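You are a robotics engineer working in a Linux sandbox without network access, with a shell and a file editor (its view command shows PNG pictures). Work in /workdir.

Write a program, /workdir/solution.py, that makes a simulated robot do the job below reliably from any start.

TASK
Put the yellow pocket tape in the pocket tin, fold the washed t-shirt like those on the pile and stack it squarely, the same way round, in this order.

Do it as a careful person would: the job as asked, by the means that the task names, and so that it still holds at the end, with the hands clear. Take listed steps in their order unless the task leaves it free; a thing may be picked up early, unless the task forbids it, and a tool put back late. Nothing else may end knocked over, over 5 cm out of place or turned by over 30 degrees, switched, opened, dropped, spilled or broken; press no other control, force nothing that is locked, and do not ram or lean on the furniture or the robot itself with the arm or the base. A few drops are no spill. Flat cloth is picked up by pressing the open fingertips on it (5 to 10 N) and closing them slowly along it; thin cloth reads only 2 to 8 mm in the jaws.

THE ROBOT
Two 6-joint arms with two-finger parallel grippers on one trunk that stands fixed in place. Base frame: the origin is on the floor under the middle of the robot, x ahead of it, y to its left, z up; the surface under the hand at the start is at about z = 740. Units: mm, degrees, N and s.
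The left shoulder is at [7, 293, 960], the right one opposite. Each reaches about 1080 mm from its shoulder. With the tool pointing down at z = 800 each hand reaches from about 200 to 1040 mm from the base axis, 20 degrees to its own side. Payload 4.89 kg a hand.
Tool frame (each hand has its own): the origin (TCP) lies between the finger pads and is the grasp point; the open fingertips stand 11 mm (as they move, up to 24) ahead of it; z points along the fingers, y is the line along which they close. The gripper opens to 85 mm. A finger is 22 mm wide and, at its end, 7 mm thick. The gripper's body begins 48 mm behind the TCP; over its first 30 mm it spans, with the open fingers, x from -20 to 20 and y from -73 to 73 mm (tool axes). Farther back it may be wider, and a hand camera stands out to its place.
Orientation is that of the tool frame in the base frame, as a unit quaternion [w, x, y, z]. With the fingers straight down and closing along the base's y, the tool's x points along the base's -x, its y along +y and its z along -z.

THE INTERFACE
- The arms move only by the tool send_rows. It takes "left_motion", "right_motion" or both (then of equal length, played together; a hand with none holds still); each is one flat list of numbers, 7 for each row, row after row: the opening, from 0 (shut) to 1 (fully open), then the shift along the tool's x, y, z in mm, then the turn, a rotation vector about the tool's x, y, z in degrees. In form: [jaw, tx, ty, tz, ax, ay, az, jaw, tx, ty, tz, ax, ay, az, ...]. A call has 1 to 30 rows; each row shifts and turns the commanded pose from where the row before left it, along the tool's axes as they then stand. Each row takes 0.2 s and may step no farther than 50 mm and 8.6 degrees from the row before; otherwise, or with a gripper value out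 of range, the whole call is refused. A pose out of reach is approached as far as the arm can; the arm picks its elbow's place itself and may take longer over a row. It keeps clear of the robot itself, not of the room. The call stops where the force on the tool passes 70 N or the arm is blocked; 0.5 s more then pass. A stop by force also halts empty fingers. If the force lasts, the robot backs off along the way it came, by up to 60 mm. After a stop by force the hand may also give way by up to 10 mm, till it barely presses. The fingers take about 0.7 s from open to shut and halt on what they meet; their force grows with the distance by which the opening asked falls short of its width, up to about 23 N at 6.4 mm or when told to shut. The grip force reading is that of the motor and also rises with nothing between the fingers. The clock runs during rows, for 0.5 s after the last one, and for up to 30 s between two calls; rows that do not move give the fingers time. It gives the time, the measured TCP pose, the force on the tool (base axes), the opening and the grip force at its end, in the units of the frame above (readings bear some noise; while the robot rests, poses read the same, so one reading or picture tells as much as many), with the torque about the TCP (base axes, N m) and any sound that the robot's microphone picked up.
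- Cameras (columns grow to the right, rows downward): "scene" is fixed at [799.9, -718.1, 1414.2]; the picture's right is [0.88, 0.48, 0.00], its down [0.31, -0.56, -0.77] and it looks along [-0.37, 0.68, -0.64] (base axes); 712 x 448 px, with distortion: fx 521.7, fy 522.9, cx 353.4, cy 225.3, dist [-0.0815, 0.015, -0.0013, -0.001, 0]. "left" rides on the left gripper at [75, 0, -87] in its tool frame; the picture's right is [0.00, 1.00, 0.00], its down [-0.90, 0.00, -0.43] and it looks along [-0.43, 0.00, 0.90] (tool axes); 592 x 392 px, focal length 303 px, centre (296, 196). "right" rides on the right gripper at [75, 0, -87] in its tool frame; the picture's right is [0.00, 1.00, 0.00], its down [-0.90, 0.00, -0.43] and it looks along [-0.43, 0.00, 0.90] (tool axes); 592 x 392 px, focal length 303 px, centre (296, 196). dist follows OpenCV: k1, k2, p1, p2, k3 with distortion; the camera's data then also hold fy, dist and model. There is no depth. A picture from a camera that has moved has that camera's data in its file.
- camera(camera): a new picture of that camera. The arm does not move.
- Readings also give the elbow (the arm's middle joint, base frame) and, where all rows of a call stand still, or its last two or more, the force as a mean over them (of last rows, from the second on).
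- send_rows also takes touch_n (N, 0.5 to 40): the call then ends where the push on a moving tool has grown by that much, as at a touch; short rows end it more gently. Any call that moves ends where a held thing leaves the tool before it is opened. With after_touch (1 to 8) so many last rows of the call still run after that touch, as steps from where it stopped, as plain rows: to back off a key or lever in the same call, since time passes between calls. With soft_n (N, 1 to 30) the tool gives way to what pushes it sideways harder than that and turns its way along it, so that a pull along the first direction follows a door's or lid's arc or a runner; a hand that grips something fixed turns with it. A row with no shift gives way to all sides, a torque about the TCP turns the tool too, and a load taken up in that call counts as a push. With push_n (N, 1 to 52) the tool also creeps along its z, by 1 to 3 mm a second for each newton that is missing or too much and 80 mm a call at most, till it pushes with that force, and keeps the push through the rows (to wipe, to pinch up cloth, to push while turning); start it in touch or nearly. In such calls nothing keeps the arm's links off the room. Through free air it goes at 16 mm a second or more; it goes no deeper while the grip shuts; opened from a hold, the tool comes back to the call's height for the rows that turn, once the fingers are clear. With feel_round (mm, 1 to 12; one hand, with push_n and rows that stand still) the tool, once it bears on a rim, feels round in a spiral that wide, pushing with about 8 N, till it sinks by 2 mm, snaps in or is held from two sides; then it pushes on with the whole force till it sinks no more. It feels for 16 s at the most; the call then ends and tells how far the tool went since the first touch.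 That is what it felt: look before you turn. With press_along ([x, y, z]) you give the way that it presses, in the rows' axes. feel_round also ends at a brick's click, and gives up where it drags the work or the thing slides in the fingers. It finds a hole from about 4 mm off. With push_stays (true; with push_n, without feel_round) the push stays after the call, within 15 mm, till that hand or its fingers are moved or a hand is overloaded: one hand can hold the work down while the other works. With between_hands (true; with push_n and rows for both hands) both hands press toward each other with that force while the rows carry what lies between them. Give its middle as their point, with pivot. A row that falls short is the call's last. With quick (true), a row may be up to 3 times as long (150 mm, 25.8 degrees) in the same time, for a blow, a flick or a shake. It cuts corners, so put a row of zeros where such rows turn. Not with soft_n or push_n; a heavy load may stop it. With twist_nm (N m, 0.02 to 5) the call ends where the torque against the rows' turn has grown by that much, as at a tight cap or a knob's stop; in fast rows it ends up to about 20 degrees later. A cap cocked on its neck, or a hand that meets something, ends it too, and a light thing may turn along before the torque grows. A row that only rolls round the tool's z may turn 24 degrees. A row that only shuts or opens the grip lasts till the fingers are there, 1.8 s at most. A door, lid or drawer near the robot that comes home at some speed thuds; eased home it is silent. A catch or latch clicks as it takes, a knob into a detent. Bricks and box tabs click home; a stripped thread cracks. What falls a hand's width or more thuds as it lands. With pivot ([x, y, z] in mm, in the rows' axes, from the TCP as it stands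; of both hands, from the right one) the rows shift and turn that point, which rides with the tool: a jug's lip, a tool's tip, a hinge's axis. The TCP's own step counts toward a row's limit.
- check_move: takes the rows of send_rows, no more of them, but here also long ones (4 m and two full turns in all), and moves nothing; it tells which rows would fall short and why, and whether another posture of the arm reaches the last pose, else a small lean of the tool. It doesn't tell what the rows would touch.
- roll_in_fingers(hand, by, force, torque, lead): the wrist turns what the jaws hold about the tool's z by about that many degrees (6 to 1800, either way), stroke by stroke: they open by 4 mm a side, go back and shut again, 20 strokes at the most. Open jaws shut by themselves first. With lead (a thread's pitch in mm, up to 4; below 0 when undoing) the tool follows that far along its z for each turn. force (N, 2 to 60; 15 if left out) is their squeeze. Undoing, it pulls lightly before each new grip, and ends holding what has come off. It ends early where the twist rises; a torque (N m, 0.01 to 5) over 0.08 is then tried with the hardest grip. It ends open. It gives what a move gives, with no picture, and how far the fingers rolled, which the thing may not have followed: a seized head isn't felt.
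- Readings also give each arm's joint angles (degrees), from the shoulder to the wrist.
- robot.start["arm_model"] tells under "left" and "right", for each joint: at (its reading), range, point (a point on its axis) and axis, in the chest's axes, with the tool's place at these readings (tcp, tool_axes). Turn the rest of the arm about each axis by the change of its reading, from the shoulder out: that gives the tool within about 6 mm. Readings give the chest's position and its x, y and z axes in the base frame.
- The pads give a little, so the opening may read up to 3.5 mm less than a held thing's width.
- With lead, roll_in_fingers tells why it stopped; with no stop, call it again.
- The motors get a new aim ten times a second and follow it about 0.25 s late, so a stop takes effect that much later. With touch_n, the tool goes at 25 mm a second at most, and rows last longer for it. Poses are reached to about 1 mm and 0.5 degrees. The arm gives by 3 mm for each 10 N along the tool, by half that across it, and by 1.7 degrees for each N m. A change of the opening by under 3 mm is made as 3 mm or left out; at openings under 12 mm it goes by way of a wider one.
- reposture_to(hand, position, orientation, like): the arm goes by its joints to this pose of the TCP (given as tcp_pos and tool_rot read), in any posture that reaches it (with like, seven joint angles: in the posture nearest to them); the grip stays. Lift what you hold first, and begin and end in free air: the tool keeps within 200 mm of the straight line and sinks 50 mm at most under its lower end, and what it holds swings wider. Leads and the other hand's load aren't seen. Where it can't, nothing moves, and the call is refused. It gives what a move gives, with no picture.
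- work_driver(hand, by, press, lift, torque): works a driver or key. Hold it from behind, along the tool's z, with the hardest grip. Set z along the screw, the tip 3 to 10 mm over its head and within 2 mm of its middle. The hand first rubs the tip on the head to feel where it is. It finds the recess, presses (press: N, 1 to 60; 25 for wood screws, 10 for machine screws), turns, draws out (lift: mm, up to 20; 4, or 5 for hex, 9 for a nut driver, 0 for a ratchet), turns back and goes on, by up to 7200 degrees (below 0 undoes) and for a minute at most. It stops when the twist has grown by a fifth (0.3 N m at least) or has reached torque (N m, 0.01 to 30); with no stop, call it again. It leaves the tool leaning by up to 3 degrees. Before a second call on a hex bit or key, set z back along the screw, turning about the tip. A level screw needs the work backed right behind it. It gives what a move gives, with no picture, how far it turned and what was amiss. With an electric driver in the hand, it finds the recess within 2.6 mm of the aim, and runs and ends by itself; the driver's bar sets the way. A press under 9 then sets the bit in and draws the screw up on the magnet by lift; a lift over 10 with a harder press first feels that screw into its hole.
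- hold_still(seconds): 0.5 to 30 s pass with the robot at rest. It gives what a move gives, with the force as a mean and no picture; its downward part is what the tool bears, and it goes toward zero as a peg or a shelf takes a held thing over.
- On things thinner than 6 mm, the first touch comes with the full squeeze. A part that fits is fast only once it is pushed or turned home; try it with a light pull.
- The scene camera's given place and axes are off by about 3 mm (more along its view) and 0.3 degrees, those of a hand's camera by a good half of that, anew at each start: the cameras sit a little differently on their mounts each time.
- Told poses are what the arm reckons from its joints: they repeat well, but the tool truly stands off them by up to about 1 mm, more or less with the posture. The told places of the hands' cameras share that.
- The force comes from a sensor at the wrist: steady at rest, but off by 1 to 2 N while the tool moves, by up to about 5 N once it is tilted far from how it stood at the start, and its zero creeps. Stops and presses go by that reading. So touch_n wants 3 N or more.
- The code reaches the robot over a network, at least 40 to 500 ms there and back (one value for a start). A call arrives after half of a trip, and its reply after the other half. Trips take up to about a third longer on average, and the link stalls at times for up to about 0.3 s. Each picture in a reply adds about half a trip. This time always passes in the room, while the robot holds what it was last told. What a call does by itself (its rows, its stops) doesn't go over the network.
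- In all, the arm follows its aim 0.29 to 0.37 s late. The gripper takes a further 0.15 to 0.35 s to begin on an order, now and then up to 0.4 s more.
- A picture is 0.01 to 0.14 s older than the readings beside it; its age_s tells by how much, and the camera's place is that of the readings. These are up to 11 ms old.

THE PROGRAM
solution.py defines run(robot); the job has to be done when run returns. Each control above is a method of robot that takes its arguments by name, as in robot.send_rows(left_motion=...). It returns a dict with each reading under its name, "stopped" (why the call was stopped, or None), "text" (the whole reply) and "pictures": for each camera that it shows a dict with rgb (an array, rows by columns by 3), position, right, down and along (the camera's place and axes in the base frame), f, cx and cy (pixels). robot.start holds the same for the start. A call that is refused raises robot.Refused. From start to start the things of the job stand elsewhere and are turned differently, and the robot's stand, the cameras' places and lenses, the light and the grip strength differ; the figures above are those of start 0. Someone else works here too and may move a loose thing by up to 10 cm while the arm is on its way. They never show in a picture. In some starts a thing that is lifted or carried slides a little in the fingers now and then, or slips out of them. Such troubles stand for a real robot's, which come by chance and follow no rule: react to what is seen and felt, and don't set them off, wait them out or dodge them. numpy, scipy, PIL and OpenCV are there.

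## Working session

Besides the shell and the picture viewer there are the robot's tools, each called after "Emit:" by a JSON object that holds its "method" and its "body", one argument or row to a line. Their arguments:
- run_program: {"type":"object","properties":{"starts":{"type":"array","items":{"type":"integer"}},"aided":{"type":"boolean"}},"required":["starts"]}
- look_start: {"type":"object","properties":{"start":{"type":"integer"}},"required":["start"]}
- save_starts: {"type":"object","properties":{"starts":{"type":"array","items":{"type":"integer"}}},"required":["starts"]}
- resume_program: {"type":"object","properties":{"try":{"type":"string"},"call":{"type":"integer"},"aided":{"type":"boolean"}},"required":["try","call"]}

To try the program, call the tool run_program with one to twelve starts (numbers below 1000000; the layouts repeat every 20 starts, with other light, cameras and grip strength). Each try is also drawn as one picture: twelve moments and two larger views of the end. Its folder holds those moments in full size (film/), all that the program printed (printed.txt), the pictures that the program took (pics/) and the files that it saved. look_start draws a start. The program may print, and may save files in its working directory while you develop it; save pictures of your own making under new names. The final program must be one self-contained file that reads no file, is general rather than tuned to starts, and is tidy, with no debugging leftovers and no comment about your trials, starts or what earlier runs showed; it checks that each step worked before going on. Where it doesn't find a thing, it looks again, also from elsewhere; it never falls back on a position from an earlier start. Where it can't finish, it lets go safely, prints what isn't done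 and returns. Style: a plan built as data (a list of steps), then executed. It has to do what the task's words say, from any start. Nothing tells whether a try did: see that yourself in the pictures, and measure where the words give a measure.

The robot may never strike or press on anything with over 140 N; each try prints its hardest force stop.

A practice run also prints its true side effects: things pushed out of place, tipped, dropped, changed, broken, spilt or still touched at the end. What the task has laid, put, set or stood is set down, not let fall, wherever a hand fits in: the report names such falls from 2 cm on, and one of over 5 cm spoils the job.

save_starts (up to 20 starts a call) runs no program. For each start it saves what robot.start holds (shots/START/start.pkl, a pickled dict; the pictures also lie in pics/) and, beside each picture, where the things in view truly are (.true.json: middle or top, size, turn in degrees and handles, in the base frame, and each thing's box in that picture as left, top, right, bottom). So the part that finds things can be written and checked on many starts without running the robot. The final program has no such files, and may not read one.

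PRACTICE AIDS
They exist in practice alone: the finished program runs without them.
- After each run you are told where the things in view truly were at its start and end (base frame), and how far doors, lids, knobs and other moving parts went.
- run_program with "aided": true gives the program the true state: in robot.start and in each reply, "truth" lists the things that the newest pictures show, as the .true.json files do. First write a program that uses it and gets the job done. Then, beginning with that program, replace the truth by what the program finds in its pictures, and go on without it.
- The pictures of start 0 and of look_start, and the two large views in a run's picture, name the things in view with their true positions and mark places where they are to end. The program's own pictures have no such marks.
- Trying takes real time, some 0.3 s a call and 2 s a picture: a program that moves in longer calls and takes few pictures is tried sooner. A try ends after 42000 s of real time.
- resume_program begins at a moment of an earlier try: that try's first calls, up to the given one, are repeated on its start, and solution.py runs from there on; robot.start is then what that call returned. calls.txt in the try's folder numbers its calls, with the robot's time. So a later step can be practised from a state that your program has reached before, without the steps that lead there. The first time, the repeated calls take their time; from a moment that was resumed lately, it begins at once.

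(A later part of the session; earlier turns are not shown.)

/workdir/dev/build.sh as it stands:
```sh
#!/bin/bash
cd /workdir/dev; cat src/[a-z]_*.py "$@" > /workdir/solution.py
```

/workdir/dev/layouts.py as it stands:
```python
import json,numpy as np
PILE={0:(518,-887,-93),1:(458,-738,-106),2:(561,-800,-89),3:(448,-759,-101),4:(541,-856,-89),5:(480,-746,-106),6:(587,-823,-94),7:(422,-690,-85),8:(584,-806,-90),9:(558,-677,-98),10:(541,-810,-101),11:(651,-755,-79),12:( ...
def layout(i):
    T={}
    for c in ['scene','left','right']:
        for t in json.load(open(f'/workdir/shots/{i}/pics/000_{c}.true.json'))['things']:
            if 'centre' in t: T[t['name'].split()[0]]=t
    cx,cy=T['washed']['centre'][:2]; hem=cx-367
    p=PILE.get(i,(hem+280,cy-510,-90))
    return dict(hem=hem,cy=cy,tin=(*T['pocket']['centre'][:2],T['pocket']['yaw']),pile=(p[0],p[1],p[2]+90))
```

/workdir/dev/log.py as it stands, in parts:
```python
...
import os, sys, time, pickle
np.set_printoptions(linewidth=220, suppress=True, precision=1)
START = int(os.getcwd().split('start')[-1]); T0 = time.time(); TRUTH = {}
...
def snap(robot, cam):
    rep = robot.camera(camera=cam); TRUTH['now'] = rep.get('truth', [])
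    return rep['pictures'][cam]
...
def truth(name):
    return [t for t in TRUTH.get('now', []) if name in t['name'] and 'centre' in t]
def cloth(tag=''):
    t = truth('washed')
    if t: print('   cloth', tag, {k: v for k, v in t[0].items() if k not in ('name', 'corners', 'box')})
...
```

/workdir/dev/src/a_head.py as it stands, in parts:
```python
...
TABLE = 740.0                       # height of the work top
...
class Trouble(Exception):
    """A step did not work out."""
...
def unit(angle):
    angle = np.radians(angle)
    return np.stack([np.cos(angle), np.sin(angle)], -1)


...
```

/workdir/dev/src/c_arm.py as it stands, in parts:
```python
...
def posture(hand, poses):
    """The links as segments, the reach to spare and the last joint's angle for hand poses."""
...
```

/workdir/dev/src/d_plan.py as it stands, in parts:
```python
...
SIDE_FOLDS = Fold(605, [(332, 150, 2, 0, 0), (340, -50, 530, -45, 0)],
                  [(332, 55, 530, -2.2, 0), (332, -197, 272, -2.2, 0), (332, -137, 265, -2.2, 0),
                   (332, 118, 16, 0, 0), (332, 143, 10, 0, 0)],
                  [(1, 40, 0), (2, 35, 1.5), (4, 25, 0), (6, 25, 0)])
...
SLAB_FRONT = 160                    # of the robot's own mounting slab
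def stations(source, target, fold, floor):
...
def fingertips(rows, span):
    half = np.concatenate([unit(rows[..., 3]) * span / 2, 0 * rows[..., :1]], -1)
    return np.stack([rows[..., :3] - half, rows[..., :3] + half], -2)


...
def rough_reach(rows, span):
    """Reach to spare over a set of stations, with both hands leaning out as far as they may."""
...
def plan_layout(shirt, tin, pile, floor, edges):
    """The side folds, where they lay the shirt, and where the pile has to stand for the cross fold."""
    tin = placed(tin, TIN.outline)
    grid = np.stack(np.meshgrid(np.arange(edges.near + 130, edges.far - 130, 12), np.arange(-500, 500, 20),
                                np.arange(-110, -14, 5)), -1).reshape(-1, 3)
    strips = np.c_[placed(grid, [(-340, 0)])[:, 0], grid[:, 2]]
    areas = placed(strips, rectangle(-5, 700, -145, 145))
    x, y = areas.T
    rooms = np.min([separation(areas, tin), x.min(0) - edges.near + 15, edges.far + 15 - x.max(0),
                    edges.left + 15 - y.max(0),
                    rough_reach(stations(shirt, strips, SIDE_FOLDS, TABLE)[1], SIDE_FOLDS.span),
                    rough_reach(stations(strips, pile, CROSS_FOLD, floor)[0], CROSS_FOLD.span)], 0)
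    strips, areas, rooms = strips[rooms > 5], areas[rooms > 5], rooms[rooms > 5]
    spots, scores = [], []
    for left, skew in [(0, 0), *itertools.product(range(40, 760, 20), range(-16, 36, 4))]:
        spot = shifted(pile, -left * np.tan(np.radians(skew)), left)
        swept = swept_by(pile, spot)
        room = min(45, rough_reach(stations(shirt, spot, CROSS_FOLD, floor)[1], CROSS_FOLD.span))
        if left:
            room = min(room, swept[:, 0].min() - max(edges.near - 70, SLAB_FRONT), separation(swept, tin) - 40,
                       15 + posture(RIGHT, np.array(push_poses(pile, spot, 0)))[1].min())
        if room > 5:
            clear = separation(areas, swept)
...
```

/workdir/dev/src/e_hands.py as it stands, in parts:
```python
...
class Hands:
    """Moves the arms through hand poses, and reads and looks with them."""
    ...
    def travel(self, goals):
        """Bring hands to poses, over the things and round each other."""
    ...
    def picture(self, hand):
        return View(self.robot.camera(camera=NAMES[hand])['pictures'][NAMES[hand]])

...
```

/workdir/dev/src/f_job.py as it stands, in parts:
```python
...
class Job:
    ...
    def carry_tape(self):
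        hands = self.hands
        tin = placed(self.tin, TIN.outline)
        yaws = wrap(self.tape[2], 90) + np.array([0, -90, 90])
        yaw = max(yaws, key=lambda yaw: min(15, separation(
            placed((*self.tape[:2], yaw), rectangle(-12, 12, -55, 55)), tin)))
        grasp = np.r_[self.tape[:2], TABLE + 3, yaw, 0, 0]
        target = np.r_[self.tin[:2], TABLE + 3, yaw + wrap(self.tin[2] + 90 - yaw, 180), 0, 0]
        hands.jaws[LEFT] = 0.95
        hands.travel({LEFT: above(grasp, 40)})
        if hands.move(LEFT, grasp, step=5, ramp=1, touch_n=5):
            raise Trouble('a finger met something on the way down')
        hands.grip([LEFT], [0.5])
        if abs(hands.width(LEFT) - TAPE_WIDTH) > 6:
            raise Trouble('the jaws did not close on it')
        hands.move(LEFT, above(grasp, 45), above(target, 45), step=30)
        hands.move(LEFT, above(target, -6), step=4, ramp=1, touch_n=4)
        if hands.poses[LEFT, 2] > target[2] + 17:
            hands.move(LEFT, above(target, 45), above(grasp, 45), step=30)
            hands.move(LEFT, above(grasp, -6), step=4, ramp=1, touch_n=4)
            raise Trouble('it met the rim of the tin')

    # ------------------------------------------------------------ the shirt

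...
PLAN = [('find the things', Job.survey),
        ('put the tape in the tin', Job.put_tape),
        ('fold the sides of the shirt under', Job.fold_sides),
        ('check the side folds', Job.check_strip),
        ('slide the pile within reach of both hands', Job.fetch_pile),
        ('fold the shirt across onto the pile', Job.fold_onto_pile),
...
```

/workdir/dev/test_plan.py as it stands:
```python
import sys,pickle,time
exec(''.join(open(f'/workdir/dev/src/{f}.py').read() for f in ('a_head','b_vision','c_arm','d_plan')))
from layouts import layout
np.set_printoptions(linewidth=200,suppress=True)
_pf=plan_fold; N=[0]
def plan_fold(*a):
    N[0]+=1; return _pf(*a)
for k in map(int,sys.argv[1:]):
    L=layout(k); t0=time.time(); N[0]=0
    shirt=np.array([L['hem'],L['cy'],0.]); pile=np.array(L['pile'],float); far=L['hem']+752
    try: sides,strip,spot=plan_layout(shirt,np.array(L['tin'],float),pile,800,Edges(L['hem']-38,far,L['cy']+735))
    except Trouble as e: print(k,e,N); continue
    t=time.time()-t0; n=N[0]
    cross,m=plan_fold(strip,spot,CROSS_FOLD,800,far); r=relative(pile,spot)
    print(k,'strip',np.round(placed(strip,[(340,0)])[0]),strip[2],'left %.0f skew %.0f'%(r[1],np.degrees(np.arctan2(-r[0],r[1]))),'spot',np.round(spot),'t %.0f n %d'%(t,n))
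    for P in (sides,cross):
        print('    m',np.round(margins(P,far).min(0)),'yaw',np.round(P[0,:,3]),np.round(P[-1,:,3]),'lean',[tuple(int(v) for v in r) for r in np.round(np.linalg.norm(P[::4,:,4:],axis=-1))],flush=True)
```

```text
truly, at the end (base frame, mm): yellow pocket tape middle [593.0, 351.0, 757.0], turned -4.0 degrees; pocket tin top [596.0, 351.0, 743.0], turned -94.0 degrees; washed orange crew t-shirt middle [655.0, -140.0, 742.0], its own corners (two of the hem, then the upper outer ends) [[288.0, 109.0, 742.0], [288.0, -389.0, 742.0], [837.0, -502.0, 741.0], [837.0, 222.0, 741.0]], the middle of its top edge [968.0, -140.0, 742.0], 100% lying open; pocket tin middle [596.0, 351.0, 754.0], turned -4.0 degrees
.0]}
   found pile [ 494.1 -652.6    6.9] []
 17.6 (  57) travel<look<find<tape_in_tin<put_tape    | [639 352 994   0 -14   0] F[1 0 1] w85.3 | [ 614 -917 1140    0   -9   -5] F[0 0 0] w85.3 
   found tin [592.7 351.   -4.3] [([596.0, 351.0, 754.0], -4.0, 0)]
 20.9 (  66) travel<look<find<tape_in_tin<put_tape    | [438 156 894   0 -14   0] F[1 0 0] w85.3 | [ 614 -917 1140    0   -9   -5] F[0 0 0] w85.3 
   found tape [392.4 155.2  19.4] [([394.0, 154.0, 753.0], -70.0, 0)]
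 23.6 (  74) travel<carry_tape<put_tape               | [391 155 783  19   0   0] F[1 0 0] w81.2 | [ 613 -917 1139    0   -9   -5] F[0 0 0] w85.3 
 26.2 (  80) move<carry_tape<put_tape                 | [393 156 743  20   0   0] F[0 0 0] w81.2 
 27.9 (  85) grip<carry_tape<put_tape                 | [393 155 743  20   0   0] F[0 0 1] w51.9 
 31.1 (  95) move<carry_tape<put_tape                 | [594 351 787  86   0   0] F[ 0  0 -1] w51.9 
 34.3 ( 105) move<carry_tape<put_tape                 | [593 351 748  86   0   0] F[1 0 0] w51.9 stopped in row 12 (left hand): the force on the tool changed by as much as was asked; the commanded pose now l
 35.7 ( 110) grip<put_tape                            | [593 351 748  86   0   0] F[0 0 0] w66.4 
 37.3 ( 115) withdraw<put_tape                        | [593 351 808  86   0   0] F[ 0  0 -1] w66.4 | [ 614 -917 1138    0   -9   -5] F[0 0 0] w85.3 
 41.2 ( 124) travel<look<find<tape_in_tin<put_tape    | [638 351 994   0 -14   0] F[ 0  0 -1] w66.4 | [ 614 -917 1139    0   -9   -5] F[0 0 0] w85.3 
   found tin [592.7 351.   -4.3] [([596.0, 351.0, 754.0], -4.0, 0)]
 44.5 ( 135) travel<look<find<tape_in_tin<put_tape    | [438 155 895   0 -14   0] F[1 0 0] w66.4 | [ 614 -917 1139    0   -9   -5] F[0 0 1] w85.3 
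   found tape None [([593.0, 351.0, 757.0], -4.0, 0)]
 47.0 ( 141) travel<look<find<tape_in_tin<put_tape    | [ 439  156 1043    0  -14    0] F[0 0 0] w66.4 | [ 614 -917 1139    0   -9   -5] F[0 0 0] w85.3 
   found tape None [([593.0, 351.0, 757.0], -4.0, 0)]
 49.6 ( 150) travel<look<find<tape_in_tin<put_tape    | [ 432  -18 1044  -30  -12    7] F[0 0 0] w66.4 | [ 614 -917 1139    0   -9   -5] F[0 0 1] w85.3 
   found tape None [([593.0, 351.0, 757.0], -4.0, 0)]
 53.1 ( 161) travel<look<find<tape_in_tin<put_tape    | [ 431  329 1044   30  -12   -7] F[0 0 0] w66.4 | [ 614 -917 1139    0   -9   -5] F[0 0 1] w85.3 
   found tape None [([593.0, 351.0, 757.0], -4.0, 0)]
Stopped: the tape is not to be seen
Not done: put the tape in the tin; push; clear

start 16: the program ran to its end; ended at 46 s after 27 calls; force stops 0; side effects: none; picture: runs/009_start16/film.png
truly, at the start (base frame, mm): yellow pocket tape middle [402.0, 119.0, 753.0], turned -151.0 degrees; pocket tin top [558.0, 258.0, 743.0], turned -96.0 degrees; washed orange crew t-shirt middle [705.0, -190.0, 742.0], its own corners (two of the hem, then the upper outer ends) [[338.0, 59.0, 742.0], [338.0, -439.0, 742.0], [887.0, -552.0, 741.0], [887.0, 172.0, 741.0]], the middle of its top edge [1018.0, -190.0, 742.0], 100% lying open; pocket tin middle [558.0, 258.0, 754.0], turned -6.0 degrees
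truly, at the end (base frame, mm): yellow pocket tape middle [558.0, 256.0, 757.0], turned -96.0 degrees; pocket tin top [558.0, 258.0, 743.0], turned -96.0 degrees; washed orange crew t-shirt middle [705.0, -190.0, 742.0], its own corners (two of the hem, then the upper outer ends) [[338.0, 59.0, 742.0], [338.0, -439.0, 742.0], [887.0, -552.0, 741.0], [887.0, 172.0, 741.0]], the middle of its top edge [1018.0, -190.0, 742.0], 100% lying open; pocket tin middle [558.0, 258.0, 754.0], turned -6.0 degrees
]}
   found pile [ 532.4 -699.1   -5.4] []
 12.2 (  41) travel<look<find<tape_in_tin<put_tape    | [604 261 994   0 -14   0] F[0 0 0] w85.1 | [ 760 -515 1140    0   -8   -1] F[0 0 0] w85.1 
   found tin [559.3 260.4  -6.2] [([558.0, 258.0, 754.0], -6.0, 0)]
 15.9 (  53) travel<look<find<tape_in_tin<put_tape    | [451 125 894   0 -14   0] F[0 0 0] w85.1 | [ 760 -514 1140    0   -8   -1] F[0 0 0] w85.1 
   found tape [404.6 122.2  29. ] [([402.0, 119.0, 753.0], -151.0, 0)]
 18.6 (  61) travel<carry_tape<put_tape               | [405 122 783  29   0   0] F[0 0 0] w81.3 | [ 760 -514 1140    0   -8   -1] F[0 0 1] w85.1 
 20.9 (  69) move<carry_tape<put_tape                 | [404 122 743  29   0   0] F[0 0 0] w81.3 
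 22.5 (  74) grip<carry_tape<put_tape                 | [404 122 743  29   0   0] F[0 0 0] w52.1 
 25.2 (  84) move<carry_tape<put_tape                 | [559 261 789  84   0   0] F[ 0  0 -1] w52.1 
 28.5 (  98) move<carry_tape<put_tape                 | [559 259 747  84   0   0] F[0 0 0] w52.1 stopped in row 13 (left hand): the force on the tool changed by as much as was asked; the commanded pose now l
 29.8 ( 104) grip<put_tape                            | [559 259 747  84   0   0] F[0 0 0] w66.5 
 31.3 ( 109) withdraw<put_tape                        | [559 259 807  84   0   0] F[ 0  0 -1] w66.5 | [ 760 -514 1140    0   -8   -1] F[0 0 0] w85.1 
 35.0 ( 122) travel<look<find<tape_in_tin<put_tape    | [606 261 994   0 -14   0] F[0 0 0] w66.5 | [ 760 -514 1140    0   -8   -1] F[0 0 0] w85.1 
   found tin [559.1 260.5  -6.1] [([558.0, 258.0, 754.0], -6.0, 0)]
 37.9 ( 131) travel<look<find<tape_in_tin<put_tape    | [450 123 894   0 -14   0] F[0 0 0] w66.5 | [ 760 -514 1140    0   -8   -1] F[0 0 0] w85.1 
   found tape None [([558.0, 256.0, 757.0], -96.0, 0)]
 40.0 ( 138) travel<look<find<tape_in_tin<put_tape    | [ 451  122 1044    0  -14    0] F[0 0 0] w66.5 | [ 760 -514 1140    0   -8   -1] F[0 0 1] w85.1 
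   found tape None [([558.0, 256.0, 757.0], -96.0, 0)]
 42.2 ( 144) travel<look<find<tape_in_tin<put_tape    | [ 442  -51 1045  -31  -12    7] F[0 0 0] w66.5 | [ 760 -514 1140    0   -8   -1] F[0 0 1] w85.1 
   found tape None [([558.0, 256.0, 757.0], -96.0, 0)]
 45.4 ( 155) travel<look<find<tape_in_tin<put_tape    | [ 444  296 1043   30  -12   -7] F[0 0 0] w66.5 | [ 760 -514 1140    0   -8   -1] F[0 0 1] w85.1 
   found tape None [([558.0, 256.0, 757.0], -96.0, 0)]
Stopped: the tape is not to be seen
Not done: put the tape in the tin; push; clear

start 17: the program ran to its end; ended at 47 s after 27 calls; force stops 0; side effects: none; picture: runs/009_start17/film.png
truly, at the start (base frame, mm): yellow pocket tape middle [382.0, 9.0, 753.0], turned 95.0 degrees; pocket tin top [550.0, 147.0, 743.0], turned -81.0 degrees; washed orange crew t-shirt middle [705.0, -340.0, 742.0], its own corners (two of the hem, then the upper outer ends) [[338.0, -91.0, 742.0], [338.0, -589.0, 742.0], [888.0, -702.0, 741.0], [887.0, 22.0, 741.0]], the middle of its top edge [1019.0, -340.0, 742.0], 100% lying open; pocket tin middle [550.0, 147.0, 754.0], turned 9.0 degrees
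truly, at the end (base frame, mm): yellow pocket tape middle [549.0, 147.0, 757.0], turned 8.0 degrees; pocket tin top [550.0, 147.0, 743.0], turned -81.0 degrees; washed orange crew t-shirt middle [705.0, -340.0, 742.0], its own corners (two of the hem, then the upper outer ends) [[338.0, -91.0, 742.0], [338.0, -589.0, 742.0], [888.0, -702.0, 741.0], [887.0, 22.0, 741.0]], the middle of its top edge [1019.0, -340.0, 742.0], 100% lying open; pocket tin middle [550.0, 147.0, 754.0], turned 9.0 degrees
 -340.0, 742.0]}
   found pile [ 650.3 -922.4  -12.8] []
 10.8 (  31) travel<look<find<tape_in_tin<put_tape    | [593 147 994   0 -14   0] F[0 0 1] w85.2 | [ 761 -514 1140    0   -8   -1] F[0 0 0] w85.2 
   found tin [549.1 147.    8.2] [([550.0, 147.0, 754.0], 9.0, 0)]
 14.7 (  42) travel<look<find<tape_in_tin<put_tape    | [427  11 895   0 -14   0] F[1 1 0] w85.2 | [ 761 -513 1138    0   -8   -1] F[0 0 0] w85.2 
   found tape [381.6   8.7   4.6] [([382.0, 9.0, 753.0], 95.0, 0)]
 17.1 (  52) travel<carry_tape<put_tape               | [382   9 783   4   0   0] F[0 0 1] w81.2 | [ 761 -513 1139    0   -8   -1] F[ 0 -1  0] w85.2 
 19.6 (  57) move<carry_tape<put_tape                 | [381   9 743   4   0   0] F[0 0 1] w81.2 
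 21.2 (  61) grip<carry_tape<put_tape                 | [381   9 743   4   0   0] F[0 0 2] w52.1 
 25.0 (  73) move<carry_tape<put_tape                 | [549 148 788 -81   0   0] F[ 0  0 -1] w52.1 
 28.0 (  85) move<carry_tape<put_tape                 | [549 147 750 -82   0   0] F[1 0 1] w52.1 stopped in row 12 (left hand): the force on the tool changed by as much as was asked; the commanded pose now l
 29.5 (  91) grip<put_tape                            | [549 148 750 -82   0   0] F[1 0 0] w66.3 
 31.1 (  94) withdraw<put_tape                        | [549 147 810 -82   0   0] F[0 0 0] w66.3 | [ 761 -513 1138    0   -8   -1] F[0 0 0] w85.2 
 35.0 ( 105) travel<look<find<tape_in_tin<put_tape    | [597 147 994   0 -14   0] F[0 0 0] w66.3 | [ 761 -513 1138    0   -8   -1] F[0 0 0] w85.2 
   found tin [549.1 146.9   8.4] [([550.0, 147.0, 754.0], 9.0, 0)]
 38.1 ( 116) travel<look<find<tape_in_tin<put_tape    | [426   8 895   0 -14   0] F[1 1 1] w66.3 | [ 761 -513 1138    0   -8   -1] F[0 0 0] w85.2 
   found tape None [([549.0, 147.0, 757.0], 8.0, 0)]
 40.4 ( 122) travel<look<find<tape_in_tin<put_tape    | [ 428   10 1045    0  -14    0] F[0 1 0] w66.3 | [ 761 -513 1138    0   -8   -1] F[0 0 0] w85.2 
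   found tape None [([549.0, 147.0, 757.0], 8.0, 0)]
 42.9 ( 129) travel<look<find<tape_in_tin<put_tape    | [ 421 -165 1044  -30  -12    7] F[0 1 0] w66.3 | [ 761 -513 1138    0   -8   -1] F[0 0 0] w85.2 
   found tape None [([549.0, 147.0, 757.0], 8.0, 0)]
 46.3 ( 138) travel<look<find<tape_in_tin<put_tape    | [ 421  182 1043   30  -12   -7] F[0 0 0] w66.3 | [ 761 -513 1138    0   -8   -1] F[0 0 0] w85.2 
   found tape None [([549.0, 147.0, 757.0], 8.0, 0)]
Stopped: the tape is not to be seen
Not done: put the tape in the tin; push; clear

start 0: the program ran to its end; ended at 118 s after 52 calls; force stops 0; side effects: none; picture: runs/009_start0/film.png
truly, at the start (base frame, mm): yellow pocket tape middle [393.0, -2.0, 753.0], turned -92.0 degrees; pocket tin top [586.0, 75.0, 743.0], turned -58.0 degrees; washed orange crew t-shirt middle [605.0, -340.0, 742.0], its own corners (two of the hem, then the upper outer ends) [[238.0, -91.0, 742.0], [238.0, -589.0, 742.0], [788.0, -702.0, 741.0], [787.0, 22.0, 741.0]], the middle of its top edge [919.0, -340.0, 742.0], 100% lying open; pocket tin middle [586.0, 75.0, 754.0], turned 32.0 degrees; folded orange crew t-shirt middle [518.0, -887.0, 789.0], turned -93.0 degrees
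truly, at the end (base frame, mm): yellow pocket tape middle [586.0, 75.0, 757.0], turned -148.0 degrees; pocket tin top [586.0, 75.0, 743.0], turned -58.0 degrees; washed orange crew t-shirt middle [605.0, -340.0, 742.0], its own corners (two of the hem, then the upper outer ends) [[238.0, -91.0, 742.0], [238.0, -589.0, 742.0], [788.0, -702.0, 741.0], [787.0, 22.0, 741.0]], the middle of its top edge [919.0, -340.0, 742.0], 100% lying open; folded orange crew t-shirt middle [519.0, -882.0, 789.0], turned -90.0 degrees; folded orange crew t-shirt middle [536.0, -887.0, 749.0], turned -91.0 degrees; pocket tin middle [586.0, 75.0, 754.0], turned 32.0 degrees
-93    0  -10] F[ 0  2 -2] w85.1 
 68.6 ( 218) move<slide_pile<push_test                | [ 518 -823  834  -93    0  -10] F[ 1  0 -1] w85.1 
 72.8 ( 230) travel<look<find<see_pile<slide_pile<push_tes | [ 433 -173 1044  -30  -12    7] F[0 0 0] w66.6 | [ 634 -961 1101    0   -7   -7] F[ 0  1 -2] w85.1 
   found pile [  540.9 -1000.1    -1.5] [([543.0, -996.0, 789.0], -2.0, 0)]
goal [ 505.  -840.1   -2.8]
 78.0 ( 247) travel<slide_pile<push_test              | [ 433 -173 1044  -30  -12    7] F[0 0 0] w66.6 | [  566 -1179   829   -92     0     0] F[0 1 0] w85.1 
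 80.0 ( 252) move<slide_pile<push_test                | [  567 -1179   754   -91     0     0] F[1 0 1] w85.1 
 82.1 ( 258) move<slide_pile<push_test                | [  567 -1179   734   -91     0     0] F[0 1 0] w85.1 
 83.7 ( 264) move<slide_pile<push_test                | [  567 -1155   734   -91     0     0] F[ 0 -1 -2] w85.1 
 87.0 ( 290) move<slide_pile<push_test                | [ 532 -995  735  -91    0    0] F[ 2 -2  0] w85.1 
 89.2 ( 299) move<slide_pile<push_test                | [  531 -1019   834   -92     0     0] F[ 0  0 -2] w85.1 
 93.3 ( 309) travel<look<find<see_pile<slide_pile<push_tes | [ 433 -173 1044  -30  -12    7] F[0 0 0] w66.6 | [ 636 -843 1094    0  -14    0] F[ 0  0 -1] w85.1 
   found pile [ 508.4 -839.    -0.7] [([509.0, -835.0, 789.0], -1.0, 0), ([519.0, -842.0, 769.0], 0.0, 0)]
goal [ 517.  -890.7   -2.8]
 98.6 ( 327) travel<slide_pile<push_test              | [ 433 -173 1044  -30  -12    7] F[0 0 1] w66.6 | [ 488 -661  829  -91    0  -10] F[ 0  0 -1] w85.1 
100.7 ( 332) move<slide_pile<push_test                | [ 489 -661  754  -91    0  -10] F[ 0  1 -1] w85.1 
102.7 ( 336) move<slide_pile<push_test                | [ 489 -660  734  -91   -1  -10] F[ 0  0 -1] w85.1 
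104.6 ( 343) move<slide_pile<push_test                | [ 489 -684  734  -91    0  -10] F[ 0  0 -1] w85.1 
106.9 ( 358) move<slide_pile<push_test                | [ 497 -736  735  -91    0  -10] F[ 1  3 -2] w85.1 
109.1 ( 367) move<slide_pile<push_test                | [ 498 -712  834  -91    0  -10] F[ 0  0 -2] w85.1 
113.3 ( 376) travel<look<find<see_pile<slide_pile<push_tes | [ 433 -173 1044  -30  -12    7] F[0 0 0] w66.6 | [ 637 -883 1095    0  -13   -1] F[ 1  1 -1] w85.1 
   found pile [ 517.5 -885.1    0.8] [([519.0, -882.0, 789.0], 0.0, 0)]
118.3 ( 388) travel<finish                            | [ 450  330 1001    0    0    0] F[ 0  0 -1] w66.6 | [ 452 -679  999    0    0    0] F[0 0 0] w85.1 
Done.

start 1: the program ran to its end; ended at 49 s after 27 calls; force stops 0; side effects: none; picture: runs/009_start1/film.png
truly, at the start (base frame, mm): yellow pocket tape middle [288.0, 157.0, 753.0], turned -133.0 degrees; pocket tin top [535.0, 206.0, 743.0], turned -91.0 degrees; washed orange crew t-shirt middle [605.0, -190.0, 742.0], its own corners (two of the hem, then the upper outer ends) [[238.0, 59.0, 742.0], [238.0, -439.0, 742.0], [787.0, -552.0, 741.0], [787.0, 172.0, 741.0]], the middle of its top edge [918.0, -190.0, 742.0], 100% lying open; pocket tin middle [535.0, 206.0, 754.0], turned -1.0 degrees
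truly, at the end (base frame, mm): yellow pocket tape middle [535.0, 205.0, 757.0], turned 179.0 degrees; pocket tin top [535.0, 206.0, 743.0], turned -91.0 degrees; washed orange crew t-shirt middle [605.0, -190.0, 742.0], its own corners (two of the hem, then the upper outer ends) [[238.0, 59.0, 742.0], [238.0, -439.0, 742.0], [787.0, -552.0, 741.0], [787.0, 172.0, 741.0]], the middle of its top edge [918.0, -190.0, 742.0], 100% lying open; pocket tin middle [535.0, 206.0, 754.0], turned -1.0 degrees
 (  41) travel<look<find<tape_in_tin<put_tape    | [581 208 993   0 -14   0] F[-2 -1  1] w85.0 | [ 761 -513 1139    0   -8   -1] F[0 0 0] w85.0 
   found tin [534.1 207.9  -1.1] [([535.0, 206.0, 754.0], -1.0, 0)]
 15.0 (  52) travel<look<find<tape_in_tin<put_tape    | [336 162 895   0 -14   0] F[-1 -1  1] w85.0 | [ 761 -513 1139    0   -8   -1] F[ 0  0 -1] w85.0 
   found tape [287.8 159.5 -42.5] [([288.0, 157.0, 753.0], -133.0, 0)]
 18.3 (  60) travel<carry_tape<put_tape               | [287 160 784 -42   0   0] F[ 0 -2  0] w81.1 | [ 761 -513 1140    0   -8   -1] F[0 0 0] w85.0 
 21.0 (  67) move<carry_tape<put_tape                 | [288 160 743 -42   0   0] F[ 0 -1  1] w81.1 
 22.7 (  74) grip<carry_tape<put_tape                 | [288 160 743 -42   0   0] F[-1 -1  1] w51.9 
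 25.8 (  85) move<carry_tape<put_tape                 | [534 208 786 -91   0   0] F[-1 -1 -1] w51.9 
 29.1 (  96) move<carry_tape<put_tape                 | [535 208 747 -91   0   0] F[ 0 -1  1] w51.9 stopped in row 13 (left hand): the force on the tool changed by as much as was asked; the commanded pose now l
 30.6 ( 100) grip<put_tape                            | [535 208 747 -91   0   0] F[0 0 1] w66.3 
 32.2 ( 104) withdraw<put_tape                        | [535 208 807 -91   0   0] F[-1 -1  0] w66.3 | [ 761 -513 1139    0   -8   -1] F[ 0  0 -1] w85.0 
 36.3 ( 115) travel<look<find<tape_in_tin<put_tape    | [580 208 994   0 -14   0] F[-1 -1  1] w66.3 | [ 761 -513 1139    0   -8   -1] F[0 0 0] w85.0 
   found tin [534.2 207.8  -0.9] [([535.0, 206.0, 754.0], -1.0, 0)]
 39.8 ( 126) travel<look<find<tape_in_tin<put_tape    | [333 159 895   0 -14   0] F[-1 -1  1] w66.3 | [ 761 -513 1140    0   -8   -1] F[ 0 -1  0] w85.0 
   found tape None [([535.0, 205.0, 757.0], 179.0, 0)]
 42.4 ( 133) travel<look<find<tape_in_tin<put_tape    | [ 334  160 1044    0  -14    0] F[-1 -1  0] w66.3 | [ 761 -513 1139    0   -8   -1] F[0 0 0] w85.0 
   found tape None [([535.0, 205.0, 757.0], 179.0, 0)]
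 45.1 ( 144) travel<look<find<tape_in_tin<put_tape    | [ 326  -14 1043  -30  -12    7] F[-1 -1  0] w66.3 | [ 761 -513 1139    0   -8   -1] F[ 0 -1  0] w85.0 
   found tape None [([535.0, 205.0, 757.0], 179.0, 0)]
 48.7 ( 154) travel<look<find<tape_in_tin<put_tape    | [ 327  333 1045   30  -12   -7] F[-2 -2  1] w66.3 | [ 761 -513 1139    0   -8   -1] F[-1  0  0] w85.0 
   found tape None [([535.0, 205.0, 757.0], 179.0, 0)]
Stopped: the tape is not to be seen
Not done: put the tape in the tin; push; clear

start 2: the program ran to its end; ended at 104 s after 52 calls; force stops 0; side effects: none; picture: runs/009_start2/film.png
truly, at the start (base frame, mm): yellow pocket tape middle [413.0, 112.0, 753.0], turned -76.0 degrees; pocket tin top [571.0, 213.0, 743.0], turned -98.0 degrees; washed orange crew t-shirt middle [655.0, -240.0, 742.0], its own corners (two of the hem, then the upper outer ends) [[288.0, 9.0, 742.0], [288.0, -489.0, 742.0], [837.0, -602.0, 741.0], [837.0, 122.0, 741.0]], the middle of its top edge [968.0, -240.0, 742.0], 100% lying open; pocket tin middle [571.0, 213.0, 754.0], turned -8.0 degrees
truly, at the end (base frame, mm): yellow pocket tape middle [571.0, 210.0, 757.0], turned -7.0 degrees; pocket tin top [571.0, 213.0, 743.0], turned -98.0 degrees; washed orange crew t-shirt middle [655.0, -240.0, 742.0], its own corners (two of the hem, then the upper outer ends) [[288.0, 9.0, 742.0], [288.0, -489.0, 742.0], [837.0, -602.0, 741.0], [837.0, 122.0, 741.0]], the middle of its top edge [968.0, -240.0, 742.0], 100% lying open; folded orange crew t-shirt middle [559.0, -795.0, 789.0], turned -87.0 degrees; folded orange crew t-shirt middle [568.0, -796.0, 769.0], turned -86.0 degrees; folded orange crew t-shirt middle [574.0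, -797.0, 749.0], turned -89.0 degrees; pocket tin middle [571.0, 213.0, 754.0], turned -8.0 degrees
| [ 553 -736  834  -88    0  -10] F[ 1 -1  0] w85.1 
 64.8 ( 229) travel<look<find<see_pile<slide_pile<push_tes | [ 454  -62 1043  -30  -12    7] F[ 0 -1  0] w66.0 | [ 695 -876 1101    0   -6   -5] F[0 0 0] w85.1 
   found pile [ 603.5 -909.4    2.6] [([604.0, -906.0, 789.0], 2.0, 0), ([619.0, -906.0, 749.0], 1.0, 0)]
goal [ 537.  -754.7    1.6]
 69.2 ( 242) travel<slide_pile<push_test              | [ 454  -62 1043  -30  -12    7] F[ 1 -1 -1] w66.0 | [  657 -1086   830   -87     0     0] F[0 0 0] w85.1 
 71.0 ( 247) move<slide_pile<push_test                | [  658 -1085   753   -87     0     0] F[0 0 0] w85.1 
 72.7 ( 253) move<slide_pile<push_test                | [  658 -1084   734   -87     0     0] F[0 0 0] w85.1 
 74.1 ( 258) move<slide_pile<push_test                | [  656 -1062   734   -87     0     0] F[ 0 -2 -1] w85.1 
 77.1 ( 282) move<slide_pile<push_test                | [ 590 -906  734  -88    0    0] F[ 1 -2  0] w85.1 
 79.2 ( 291) move<slide_pile<push_test                | [ 591 -930  834  -88    0    0] F[0 1 0] w85.1 
 83.0 ( 300) travel<look<find<see_pile<slide_pile<push_tes | [ 454  -61 1043  -30  -12    7] F[ 1 -1  0] w66.0 | [ 667 -752 1095    0  -14    0] F[ 0 -1  0] w85.1 
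   found pile [ 545.4 -752.2    2.3] [([545.0, -749.0, 789.0], 2.0, 0), ([554.0, -750.0, 769.0], 3.0, 0), ([561.0, -750.0, 749.0], 1.0, 0)]
goal [ 560.6 -804.     1.6]
 87.5 ( 312) travel<slide_pile<push_test              | [ 454  -62 1043  -30  -12    7] F[ 0 -1 -1] w66.0 | [ 509 -575  829  -88    0  -10] F[1 0 0] w85.1 
 89.4 ( 318) move<slide_pile<push_test                | [ 508 -575  754  -88    1  -10] F[ 1 -1  0] w85.1 
 91.0 ( 325) move<slide_pile<push_test                | [ 508 -577  734  -88    0  -10] F[1 0 0] w85.1 
 92.5 ( 329) move<slide_pile<push_test                | [ 510 -599  734  -88    1  -10] F[1 0 0] w85.1 
 94.5 ( 342) move<slide_pile<push_test                | [ 523 -651  734  -87    0  -10] F[1 2 0] w85.1 
 96.6 ( 350) move<slide_pile<push_test                | [ 523 -628  834  -88    1  -10] F[ 1 -1  0] w85.1 
100.4 ( 361) travel<look<find<see_pile<slide_pile<push_tes | [ 454  -62 1043  -30  -12    7] F[ 1 -1  0] w66.0 | [ 678 -792 1097    0  -12   -1] F[ 0  0 -1] w85.1 
   found pile [ 559.1 -799.2    3. ] [([559.0, -795.0, 789.0], 3.0, 0), ([574.0, -797.0, 749.0], 1.0, 0)]
104.0 ( 373) travel<finish                            | [ 450  330 1000    0    0    0] F[ 0 -1  0] w66.0 | [ 449 -680 1000    0    0    0] F[0 0 0] w85.1 
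Done.

start 3: the program ran to its end; ended at 114 s after 54 calls; force stops 0; side effects: none; picture: runs/009_start3/film.png
truly, at the start (base frame, mm): yellow pocket tape middle [322.0, 275.0, 753.0], turned 62.0 degrees; pocket tin top [457.0, 156.0, 743.0], turned -64.0 degrees; washed orange crew t-shirt middle [605.0, -190.0, 742.0], its own corners (two of the hem, then the upper outer ends) [[238.0, 59.0, 742.0], [238.0, -439.0, 742.0], [788.0, -552.0, 741.0], [787.0, 172.0, 741.0]], the middle of its top edge [919.0, -190.0, 742.0], 100% lying open; pocket tin middle [457.0, 156.0, 754.0], turned 26.0 degrees
truly, at the end (base frame, mm): yellow pocket tape middle [456.0, 159.0, 757.0], turned 26.0 degrees; pocket tin top [457.0, 156.0, 743.0], turned -64.0 degrees; washed orange crew t-shirt middle [605.0, -190.0, 742.0], its own corners (two of the hem, then the upper outer ends) [[238.0, 59.0, 742.0], [238.0, -439.0, 742.0], [788.0, -552.0, 741.0], [787.0, 172.0, 741.0]], the middle of its top edge [919.0, -190.0, 742.0], 100% lying open; folded orange crew t-shirt middle [446.0, -753.0, 789.0], turned -99.0 degrees; folded orange crew t-shirt middle [454.0, -768.0, 769.0], turned -98.0 degrees; folded orange crew t-shirt middle [461.0, -763.0, 749.0], turned -100.0 degrees; pocket tin middle [457.0, 156.0, 754.0], turned 26.0 degrees
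 ( 233) travel<look<find<see_pile<slide_pile<push_tes | [ 362  450 1043   30  -12   -7] F[1 0 1] w66.0 | [ 629 -895 1094    0  -14    0] F[0 0 0] w85.2 
   found pile [ 486.1 -875.    -9. ] [([483.0, -874.0, 789.0], -10.0, 0), ([491.0, -887.0, 769.0], -9.0, 0), ([497.0, -880.0, 749.0], -11.0, 0)]
goal [ 427.4 -705.8   -9.9]
 76.7 ( 246) travel<slide_pile<push_test              | [ 362  450 1043   30  -12   -7] F[0 0 0] w66.0 | [  498 -1058   830   -99     0     0] F[0 0 1] w85.2 
 78.5 ( 251) move<slide_pile<push_test                | [  501 -1057   754   -99     0     0] F[0 0 0] w85.2 
 80.5 ( 257) move<slide_pile<push_test                | [  499 -1057   734   -99     0     0] F[-1  0  0] w85.2 
 81.9 ( 262) move<slide_pile<push_test                | [  504 -1034   734   -99     0     0] F[-1 -2  1] w85.2 
 85.3 ( 287) move<slide_pile<push_test                | [ 446 -865  735  -99    0    0] F[ 0 -1 -1] w85.2 
 87.5 ( 298) move<slide_pile<push_test                | [ 441 -888  834  -99    0    0] F[0 0 0] w85.2 
 91.5 ( 306) travel<look<find<see_pile<slide_pile<push_tes | [ 362  450 1043   30  -12   -7] F[0 0 0] w66.0 | [ 557 -719 1095    0  -14    0] F[0 0 0] w85.2 
   found pile [ 438.4 -704.    -8.9] [([437.0, -703.0, 789.0], -10.0, 0), ([445.0, -717.0, 769.0], -8.0, 0), ([451.0, -712.0, 749.0], -11.0, 0)]
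goal [ 449.6 -760.4   -9.9]
 96.7 ( 323) travel<slide_pile<push_test              | [ 362  450 1043   30  -12   -7] F[0 0 0] w66.0 | [ 433 -524  830  -99   -2  -10] F[0 0 0] w85.2 
 98.6 ( 328) move<slide_pile<push_test                | [ 435 -524  754  -99   -1  -10] F[0 0 0] w85.2 
100.6 ( 333) move<slide_pile<push_test                | [ 435 -523  734  -99   -2  -10] F[0 0 0] w85.2 
102.2 ( 336) move<slide_pile<push_test                | [ 431 -546  734  -99   -1  -10] F[0 0 0] w85.2 
104.3 ( 350) move<slide_pile<push_test                | [ 442 -603  734  -99   -2  -10] F[-1  2 -1] w85.2 
106.4 ( 359) move<slide_pile<push_test                | [ 446 -580  834  -99   -1  -10] F[-1  0  0] w85.2 
110.7 ( 370) travel<look<find<see_pile<slide_pile<push_tes | [ 362  450 1043   30  -12   -7] F[0 0 0] w66.0 | [ 580 -773 1093    0  -14    0] F[0 0 0] w85.2 
   found pile [ 448. -754.   -8.] [([446.0, -753.0, 789.0], -9.0, 0), ([454.0, -768.0, 769.0], -8.0, 0), ([461.0, -763.0, 749.0], -10.0, 0)]
113.9 ( 379) travel<finish                            | [ 451  330 1000    0    0    0] F[0 0 0] w66.0 | [ 450 -680 1001    0    0    0] F[0 0 0] w85.2 
Done.

start 8: the program ran to its end; ended at 101 s after 48 calls; force stops 0; side effects: none; picture: runs/009_start8/film.png
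truly, at the start (base frame, mm): yellow pocket tape middle [401.0, 55.0, 753.0], turned 9.0 degrees; pocket tin top [571.0, 31.0, 743.0], turned -101.0 degrees; washed orange crew t-shirt middle [705.0, -290.0, 742.0], its own corners (two of the hem, then the upper outer ends) [[338.0, -41.0, 742.0], [338.0, -539.0, 742.0], [888.0, -652.0, 741.0], [887.0, 72.0, 741.0]], the middle of its top edge [1019.0, -290.0, 742.0], 100% lying open; pocket tin middle [571.0, 31.0, 754.0], turned -11.0 degrees
truly, at the end (base frame, mm): yellow pocket tape middle [571.0, 30.0, 757.0], turned 80.0 degrees; pocket tin top [571.0, 31.0, 743.0], turned -101.0 degrees; washed orange crew t-shirt middle [705.0, -290.0, 742.0], its own corners (two of the hem, then the upper outer ends) [[338.0, -41.0, 742.0], [338.0, -539.0, 742.0], [888.0, -652.0, 741.0], [887.0, 72.0, 741.0]], the middle of its top edge [1019.0, -290.0, 742.0], 100% lying open; folded orange crew t-shirt middle [581.0, -802.0, 789.0], turned -89.0 degrees; folded orange crew t-shirt middle [591.0, -805.0, 769.0], turned -88.0 degrees; folded orange crew t-shirt middle [597.0, -805.0, 749.0], turned -90.0 degrees; pocket tin middle [571.0, 31.0, 754.0], turned -11.0 degrees
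0] F[ 0 -1  0] w85.1 
 59.2 ( 215) travel<look<find<see_pile<slide_pile<push_tes | [447  54 894   0 -14   0] F[-1 -1  1] w66.3 | [ 708 -874 1104    0   -4   -7] F[0 0 0] w85.1 
   found pile [ 629.3 -919.3    1.1] [([627.0, -915.0, 789.0], 1.0, 0), ([636.0, -918.0, 769.0], 2.0, 0), ([643.0, -916.0, 749.0], -1.0, 0)]
goal [ 564.  -761.2    0.6]
 64.8 ( 233) travel<slide_pile<push_test              | [448  54 894   0 -14   0] F[-1 -1  1] w66.3 | [  679 -1095   829   -89     0     0] F[-1  0  0] w85.1 
 66.7 ( 238) move<slide_pile<push_test                | [  681 -1098   755   -89     0     0] F[0 0 1] w85.1 
 69.3 ( 247) move<slide_pile<push_test                | [  679 -1096   734   -89     0     0] F[0 0 0] w85.1 
 70.8 ( 252) move<slide_pile<push_test                | [  679 -1072   733   -89     0     0] F[ 0 -2  0] w85.1 
 73.8 ( 275) move<slide_pile<push_test                | [ 615 -914  734  -89    0    0] F[ 0 -1  0] w85.1 
 75.9 ( 280) move<slide_pile<push_test                | [ 615 -938  834  -89    0    0] F[0 0 0] w85.1 
 79.8 ( 294) travel<look<find<see_pile<slide_pile<push_tes | [448  54 894   0 -14   0] F[-1  0  0] w66.3 | [ 696 -760 1094    0  -14    0] F[0 0 0] w85.1 
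   found pile [ 572.2 -759.8    0.9] [([569.0, -756.0, 789.0], 1.0, 0), ([578.0, -759.0, 769.0], 2.0, 0), ([586.0, -759.0, 749.0], -1.0, 0)]
goal [ 586.8 -811.     0.6]
 84.4 ( 307) travel<slide_pile<push_test              | [447  54 894   0 -14   0] F[0 0 1] w66.3 | [ 535 -581  831  -89    0  -10] F[0 0 0] w85.1 
 86.2 ( 312) move<slide_pile<push_test                | [ 537 -583  754  -89    0  -10] F[1 0 0] w85.1 
 88.0 ( 316) move<slide_pile<push_test                | [ 537 -583  734  -89    0  -10] F[0 0 0] w85.1 
 89.5 ( 319) move<slide_pile<push_test                | [ 537 -606  734  -89    0  -10] F[0 0 0] w85.1 
 91.5 ( 332) move<slide_pile<push_test                | [ 552 -657  734  -89    0  -10] F[0 2 1] w85.1 
 93.6 ( 339) move<slide_pile<push_test                | [ 551 -633  834  -89    0  -10] F[0 0 0] w85.1 
 97.4 ( 348) travel<look<find<see_pile<slide_pile<push_tes | [448  54 894   0 -14   0] F[-1  0  1] w66.3 | [ 693 -792 1099    0  -10   -3] F[-1  1  0] w85.1 
   found pile [ 584.3 -806.5    1.5] [([581.0, -802.0, 789.0], 1.0, 0), ([591.0, -805.0, 769.0], 2.0, 0), ([597.0, -805.0, 749.0], 0.0, 0)]
101.0 ( 359) travel<finish                            | [ 450  330 1000    0    0    0] F[-1  0  0] w66.3 | [ 451 -680  998    0    0    0] F[0 0 1] w85.1 
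Done.

start 11: the program ran to its end; ended at 66 s after 36 calls; force stops 0; side effects: wj crew pile was pushed out of place; picture: runs/009_start11/film.png
truly, at the start (base frame, mm): yellow pocket tape middle [518.0, 168.0, 753.0], turned -75.0 degrees; pocket tin top [662.0, 255.0, 743.0], turned -122.0 degrees; washed orange crew t-shirt middle [755.0, -190.0, 742.0], its own corners (two of the hem, then the upper outer ends) [[388.0, 59.0, 742.0], [388.0, -439.0, 742.0], [937.0, -552.0, 741.0], [937.0, 172.0, 741.0]], the middle of its top edge [1068.0, -190.0, 742.0], 100% lying open; pocket tin middle [662.0, 255.0, 754.0], turned -32.0 degrees
truly, at the end (base frame, mm): yellow pocket tape middle [660.0, 253.0, 757.0], turned -32.0 degrees; pocket tin top [662.0, 255.0, 743.0], turned -122.0 degrees; washed orange crew t-shirt middle [755.0, -190.0, 742.0], its own corners (two of the hem, then the upper outer ends) [[388.0, 59.0, 742.0], [388.0, -439.0, 742.0], [937.0, -552.0, 741.0], [937.0, 172.0, 741.0]], the middle of its top edge [1068.0, -190.0, 742.0], 100% lying open; folded orange crew t-shirt middle [738.0, -844.0, 789.0], turned -78.0 degrees; folded orange crew t-shirt middle [747.0, -848.0, 769.0], turned -77.0 degrees; pocket tin middle [662.0, 255.0, 754.0], turned -32.0 degrees
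 118) travel<look<find<tape_in_tin<put_tape    | [705 252 994   0 -14   0] F[0 0 0] w66.2 | [ 761 -513 1140    0   -7   -1] F[0 0 1] w85.1 
   found tin [658.6 253.5 -32.7] [([662.0, 255.0, 754.0], -32.0, 0)]
 36.0 ( 127) travel<look<find<tape_in_tin<put_tape    | [562 167 895   0 -14   0] F[-1  0  1] w66.2 | [ 761 -513 1140    0   -7   -1] F[0 0 0] w85.1 
   found tape None [([660.0, 253.0, 757.0], -32.0, 0)]
 38.3 ( 136) travel<look<find<tape_in_tin<put_tape    | [ 563  167 1044    0  -14    0] F[0 0 0] w66.2 | [ 761 -513 1140    0   -7   -1] F[0 0 0] w85.1 
   found tape None [([660.0, 253.0, 757.0], -32.0, 0)]
 41.0 ( 145) travel<look<find<tape_in_tin<put_tape    | [ 556   -6 1043  -30  -12    8] F[-1  0  0] w66.2 | [ 761 -514 1140    0   -7   -1] F[0 0 0] w85.1 
   found tape [661.3 253.3 -30. ] [([660.0, 253.0, 757.0], -32.0, 0)]
 43.6 ( 153) travel<look<find<see_pile<push_test      | [ 556   -6 1043  -30  -12    7] F[-1  0  0] w66.2 | [ 739 -717 1100    0   -7   -3] F[1 1 0] w85.1 
   found pile [ 649.9 -754.9   12.1] [([651.0, -755.0, 789.0], 11.0, 0), ([665.0, -748.0, 749.0], 10.0, 0)]
skew 40 0.85
goal [ 763.1 -843.2   12.1]
 47.8 ( 164) travel<slide_pile<push_test              | [ 556   -6 1043  -30  -12    7] F[-1  0  0] w66.2 | [ 553 -594  828  -78    2  -10] F[0 0 0] w85.1 
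 49.6 ( 169) move<slide_pile<push_test                | [ 554 -593  754  -78    2  -10] F[0 0 0] w85.1 
 51.5 ( 175) move<slide_pile<push_test                | [ 554 -594  734  -78    2   -9] F[0 0 0] w85.1 
 53.0 ( 178) move<slide_pile<push_test                | [ 560 -616  735  -78    2  -10] F[0 0 0] w85.1 
 55.8 ( 197) move<slide_pile<push_test                | [ 673 -705  734  -78    2  -10] F[-2  2  2] w85.1 
 57.9 ( 207) move<slide_pile<push_test                | [ 667 -682  834  -78    2  -10] F[1 0 0] w85.1 
 61.3 ( 218) travel<look<find<see_pile<slide_pile<push_tes | [ 556   -6 1043  -30  -12    7] F[-1  0  0] w66.2 | [ 783 -767 1114    0    3   -8] F[0 0 0] w85.1 
   found pile [ 735.6 -843.6   12.2] [([738.0, -844.0, 789.0], 12.0, 0), ([752.0, -839.0, 749.0], 10.0, 0)]
goal [ 598.4 -714.8   12.1]
 65.6 ( 231) travel<slide_pile<push_test              | [ 556   -6 1043  -30  -12    7] F[0 0 0] w66.2 | [ 786 -971  856  -78    0    0] F[0 0 0] w85.1 
   !! right hand out of reach, approached as far as the arm can: row 13 (row 13: joint 3 at its end (1 is at the shoulder); short by 43.0 mm and 0.0 degrees)
Stopped: an arm fell short of its aim
Not done: push; clear
```

```bash
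cd /workdir/dev; python3 - <<'E'
p='/workdir/dev/src/f_job.py'; s=open(p).read()
s=s.replace('''            raise Trouble('it met the rim of the tin')
''','''            raise Trouble('it met the rim of the tin')
        self.tape = self.tin
''')
open(p,'w').write(s)
p='/workdir/dev/src/d_plan.py'; s=open(p).read()
s=s.replace("range(-16, 36, 4)","range(-16, 32, 4)")
s=s.replace('''    x, y = areas.T
''','''    x, y = areas.T
    lay = stations(shirt, strips, SIDE_FOLDS, TABLE)[1]
''').replace('''                    edges.left + 15 - y.max(0),
                    rough_reach(stations(shirt, strips, SIDE_FOLDS, TABLE)[1], SIDE_FOLDS.span),
''','''                    edges.left + 15 - y.max(0), rough_reach(lay, SIDE_FOLDS.span),
                    fingertips(lay, SIDE_FOLDS.span)[..., 0].min((1, 2)) - SLAB_FRONT,
''')
open(p,'w').write(s)
p='/workdir/dev/log.py'; s=open(p).read()
s=s.replace("np.set_printoptions","_LOG = open('log.txt', 'a'); _print = print\ndef print(*a, **k):\n    _print(*a, file=_LOG, flush=True)\n    if a and str(a[0]).startswith(('Stopped', 'Done', 'The ')): _print(*a)\nnp.set_printoptions",1)
s+='''
_follow0 = Hands.follow
def _follow(self, keys, **o):
    r = _follow0(self, keys, **o)
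    if sys._getframe(1).f_code.co_name == 'fold' and DEV_PICS:
        snap(self.robot, 'scene'); cloth()
        if DEV_PICS > 1: snap(self.robot, 'left'); snap(self.robot, 'right')
    return r
Hands.follow = _follow
DEV_PICS = 1
_plan_layout0 = plan_layout
def plan_layout(*a):
    r = _plan_layout0(*a); print('   PLAN strip', r[1], 'spot', r[2], 'args', a); return r
def sideviews(job):
    """oblique looks at the stack from the left and from the right"""
    h = job.hands; c = job.pile
    for side in (1, -1):
        n = unit(c[2] + 90) * side
        pose = np.r_[c[:2] + 300 * n, 930, c[2] - 90, -n * (35 if side > 0 else 75)]
        if side < 0: pose = np.r_[c[:2] + 330 * n, 930, c[2] + 90, -n * 35]
        if posture(RIGHT, pose[None])[1][0] > 10:
            h.travel({RIGHT: pose}); h.picture(RIGHT)
    cloth('final'); print('   piles', [(t['centre'], t['yaw'] + 90) for t in truth('folded')])
'''
open(p,'w').write(s)
E
cat > x2.py <<'E'
DEV_PICS = 2
roll, end = [(20, 25), (0, 25), (35, 25), (20, 35), (0, 35), (35, 35)][[1, 2, 4, 6, 14, 16].index(START)]
CROSS_FOLD = CROSS_FOLD._replace(lay=[(185, 0, 395, -90, roll), (-155, 0, end + 15, -90, roll), (-178, 0, end, -90, roll)])
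PLAN.insert(-2, ('views', sideviews))
E
./build.sh log.py x2.py; export OMP_NUM_THREADS=1; python3 test_plan.py 0 17
```

```text
0 strip [ 594. -260.] -35.0 left 300 skew 28 spot [ 374. -579.   -3.] t 42 n 16
    m [ 24.  25. 358. 536.  25. 412. 101.] yaw [-0.  0.] [-35. -35.] lean [(16, 10), (6, 16), (10, 22), (20, 9), (6, 4), (16, 10), (16, 10)]
    m [ 22.  24. 224. 333.  38.  68. 436.] yaw [-125.   55.] [-99.  87.] lean [(7, 13), (27, 13), (61, 17), (34, 31), (37, 36)]
17 strip [874.  40.] -85.0 left 460 skew 28 spot [ 514. -421.  -13.] t 25 n 8
    m [ 19.  24. 242. 124.  22. 238.  98.] yaw [-0.  0.] [-85. -85.] lean [(27, 17), (10, 30), (37, 40), (28, 24), (26, 20), (26, 23), (27, 29)]
    m [ 24.  24.  30. 132.  26.  25. 389.] yaw [-175.    4.] [-103.   77.] lean [(22, 27), (44, 28), (60, 32), (19, 35), (17, 35)]
```

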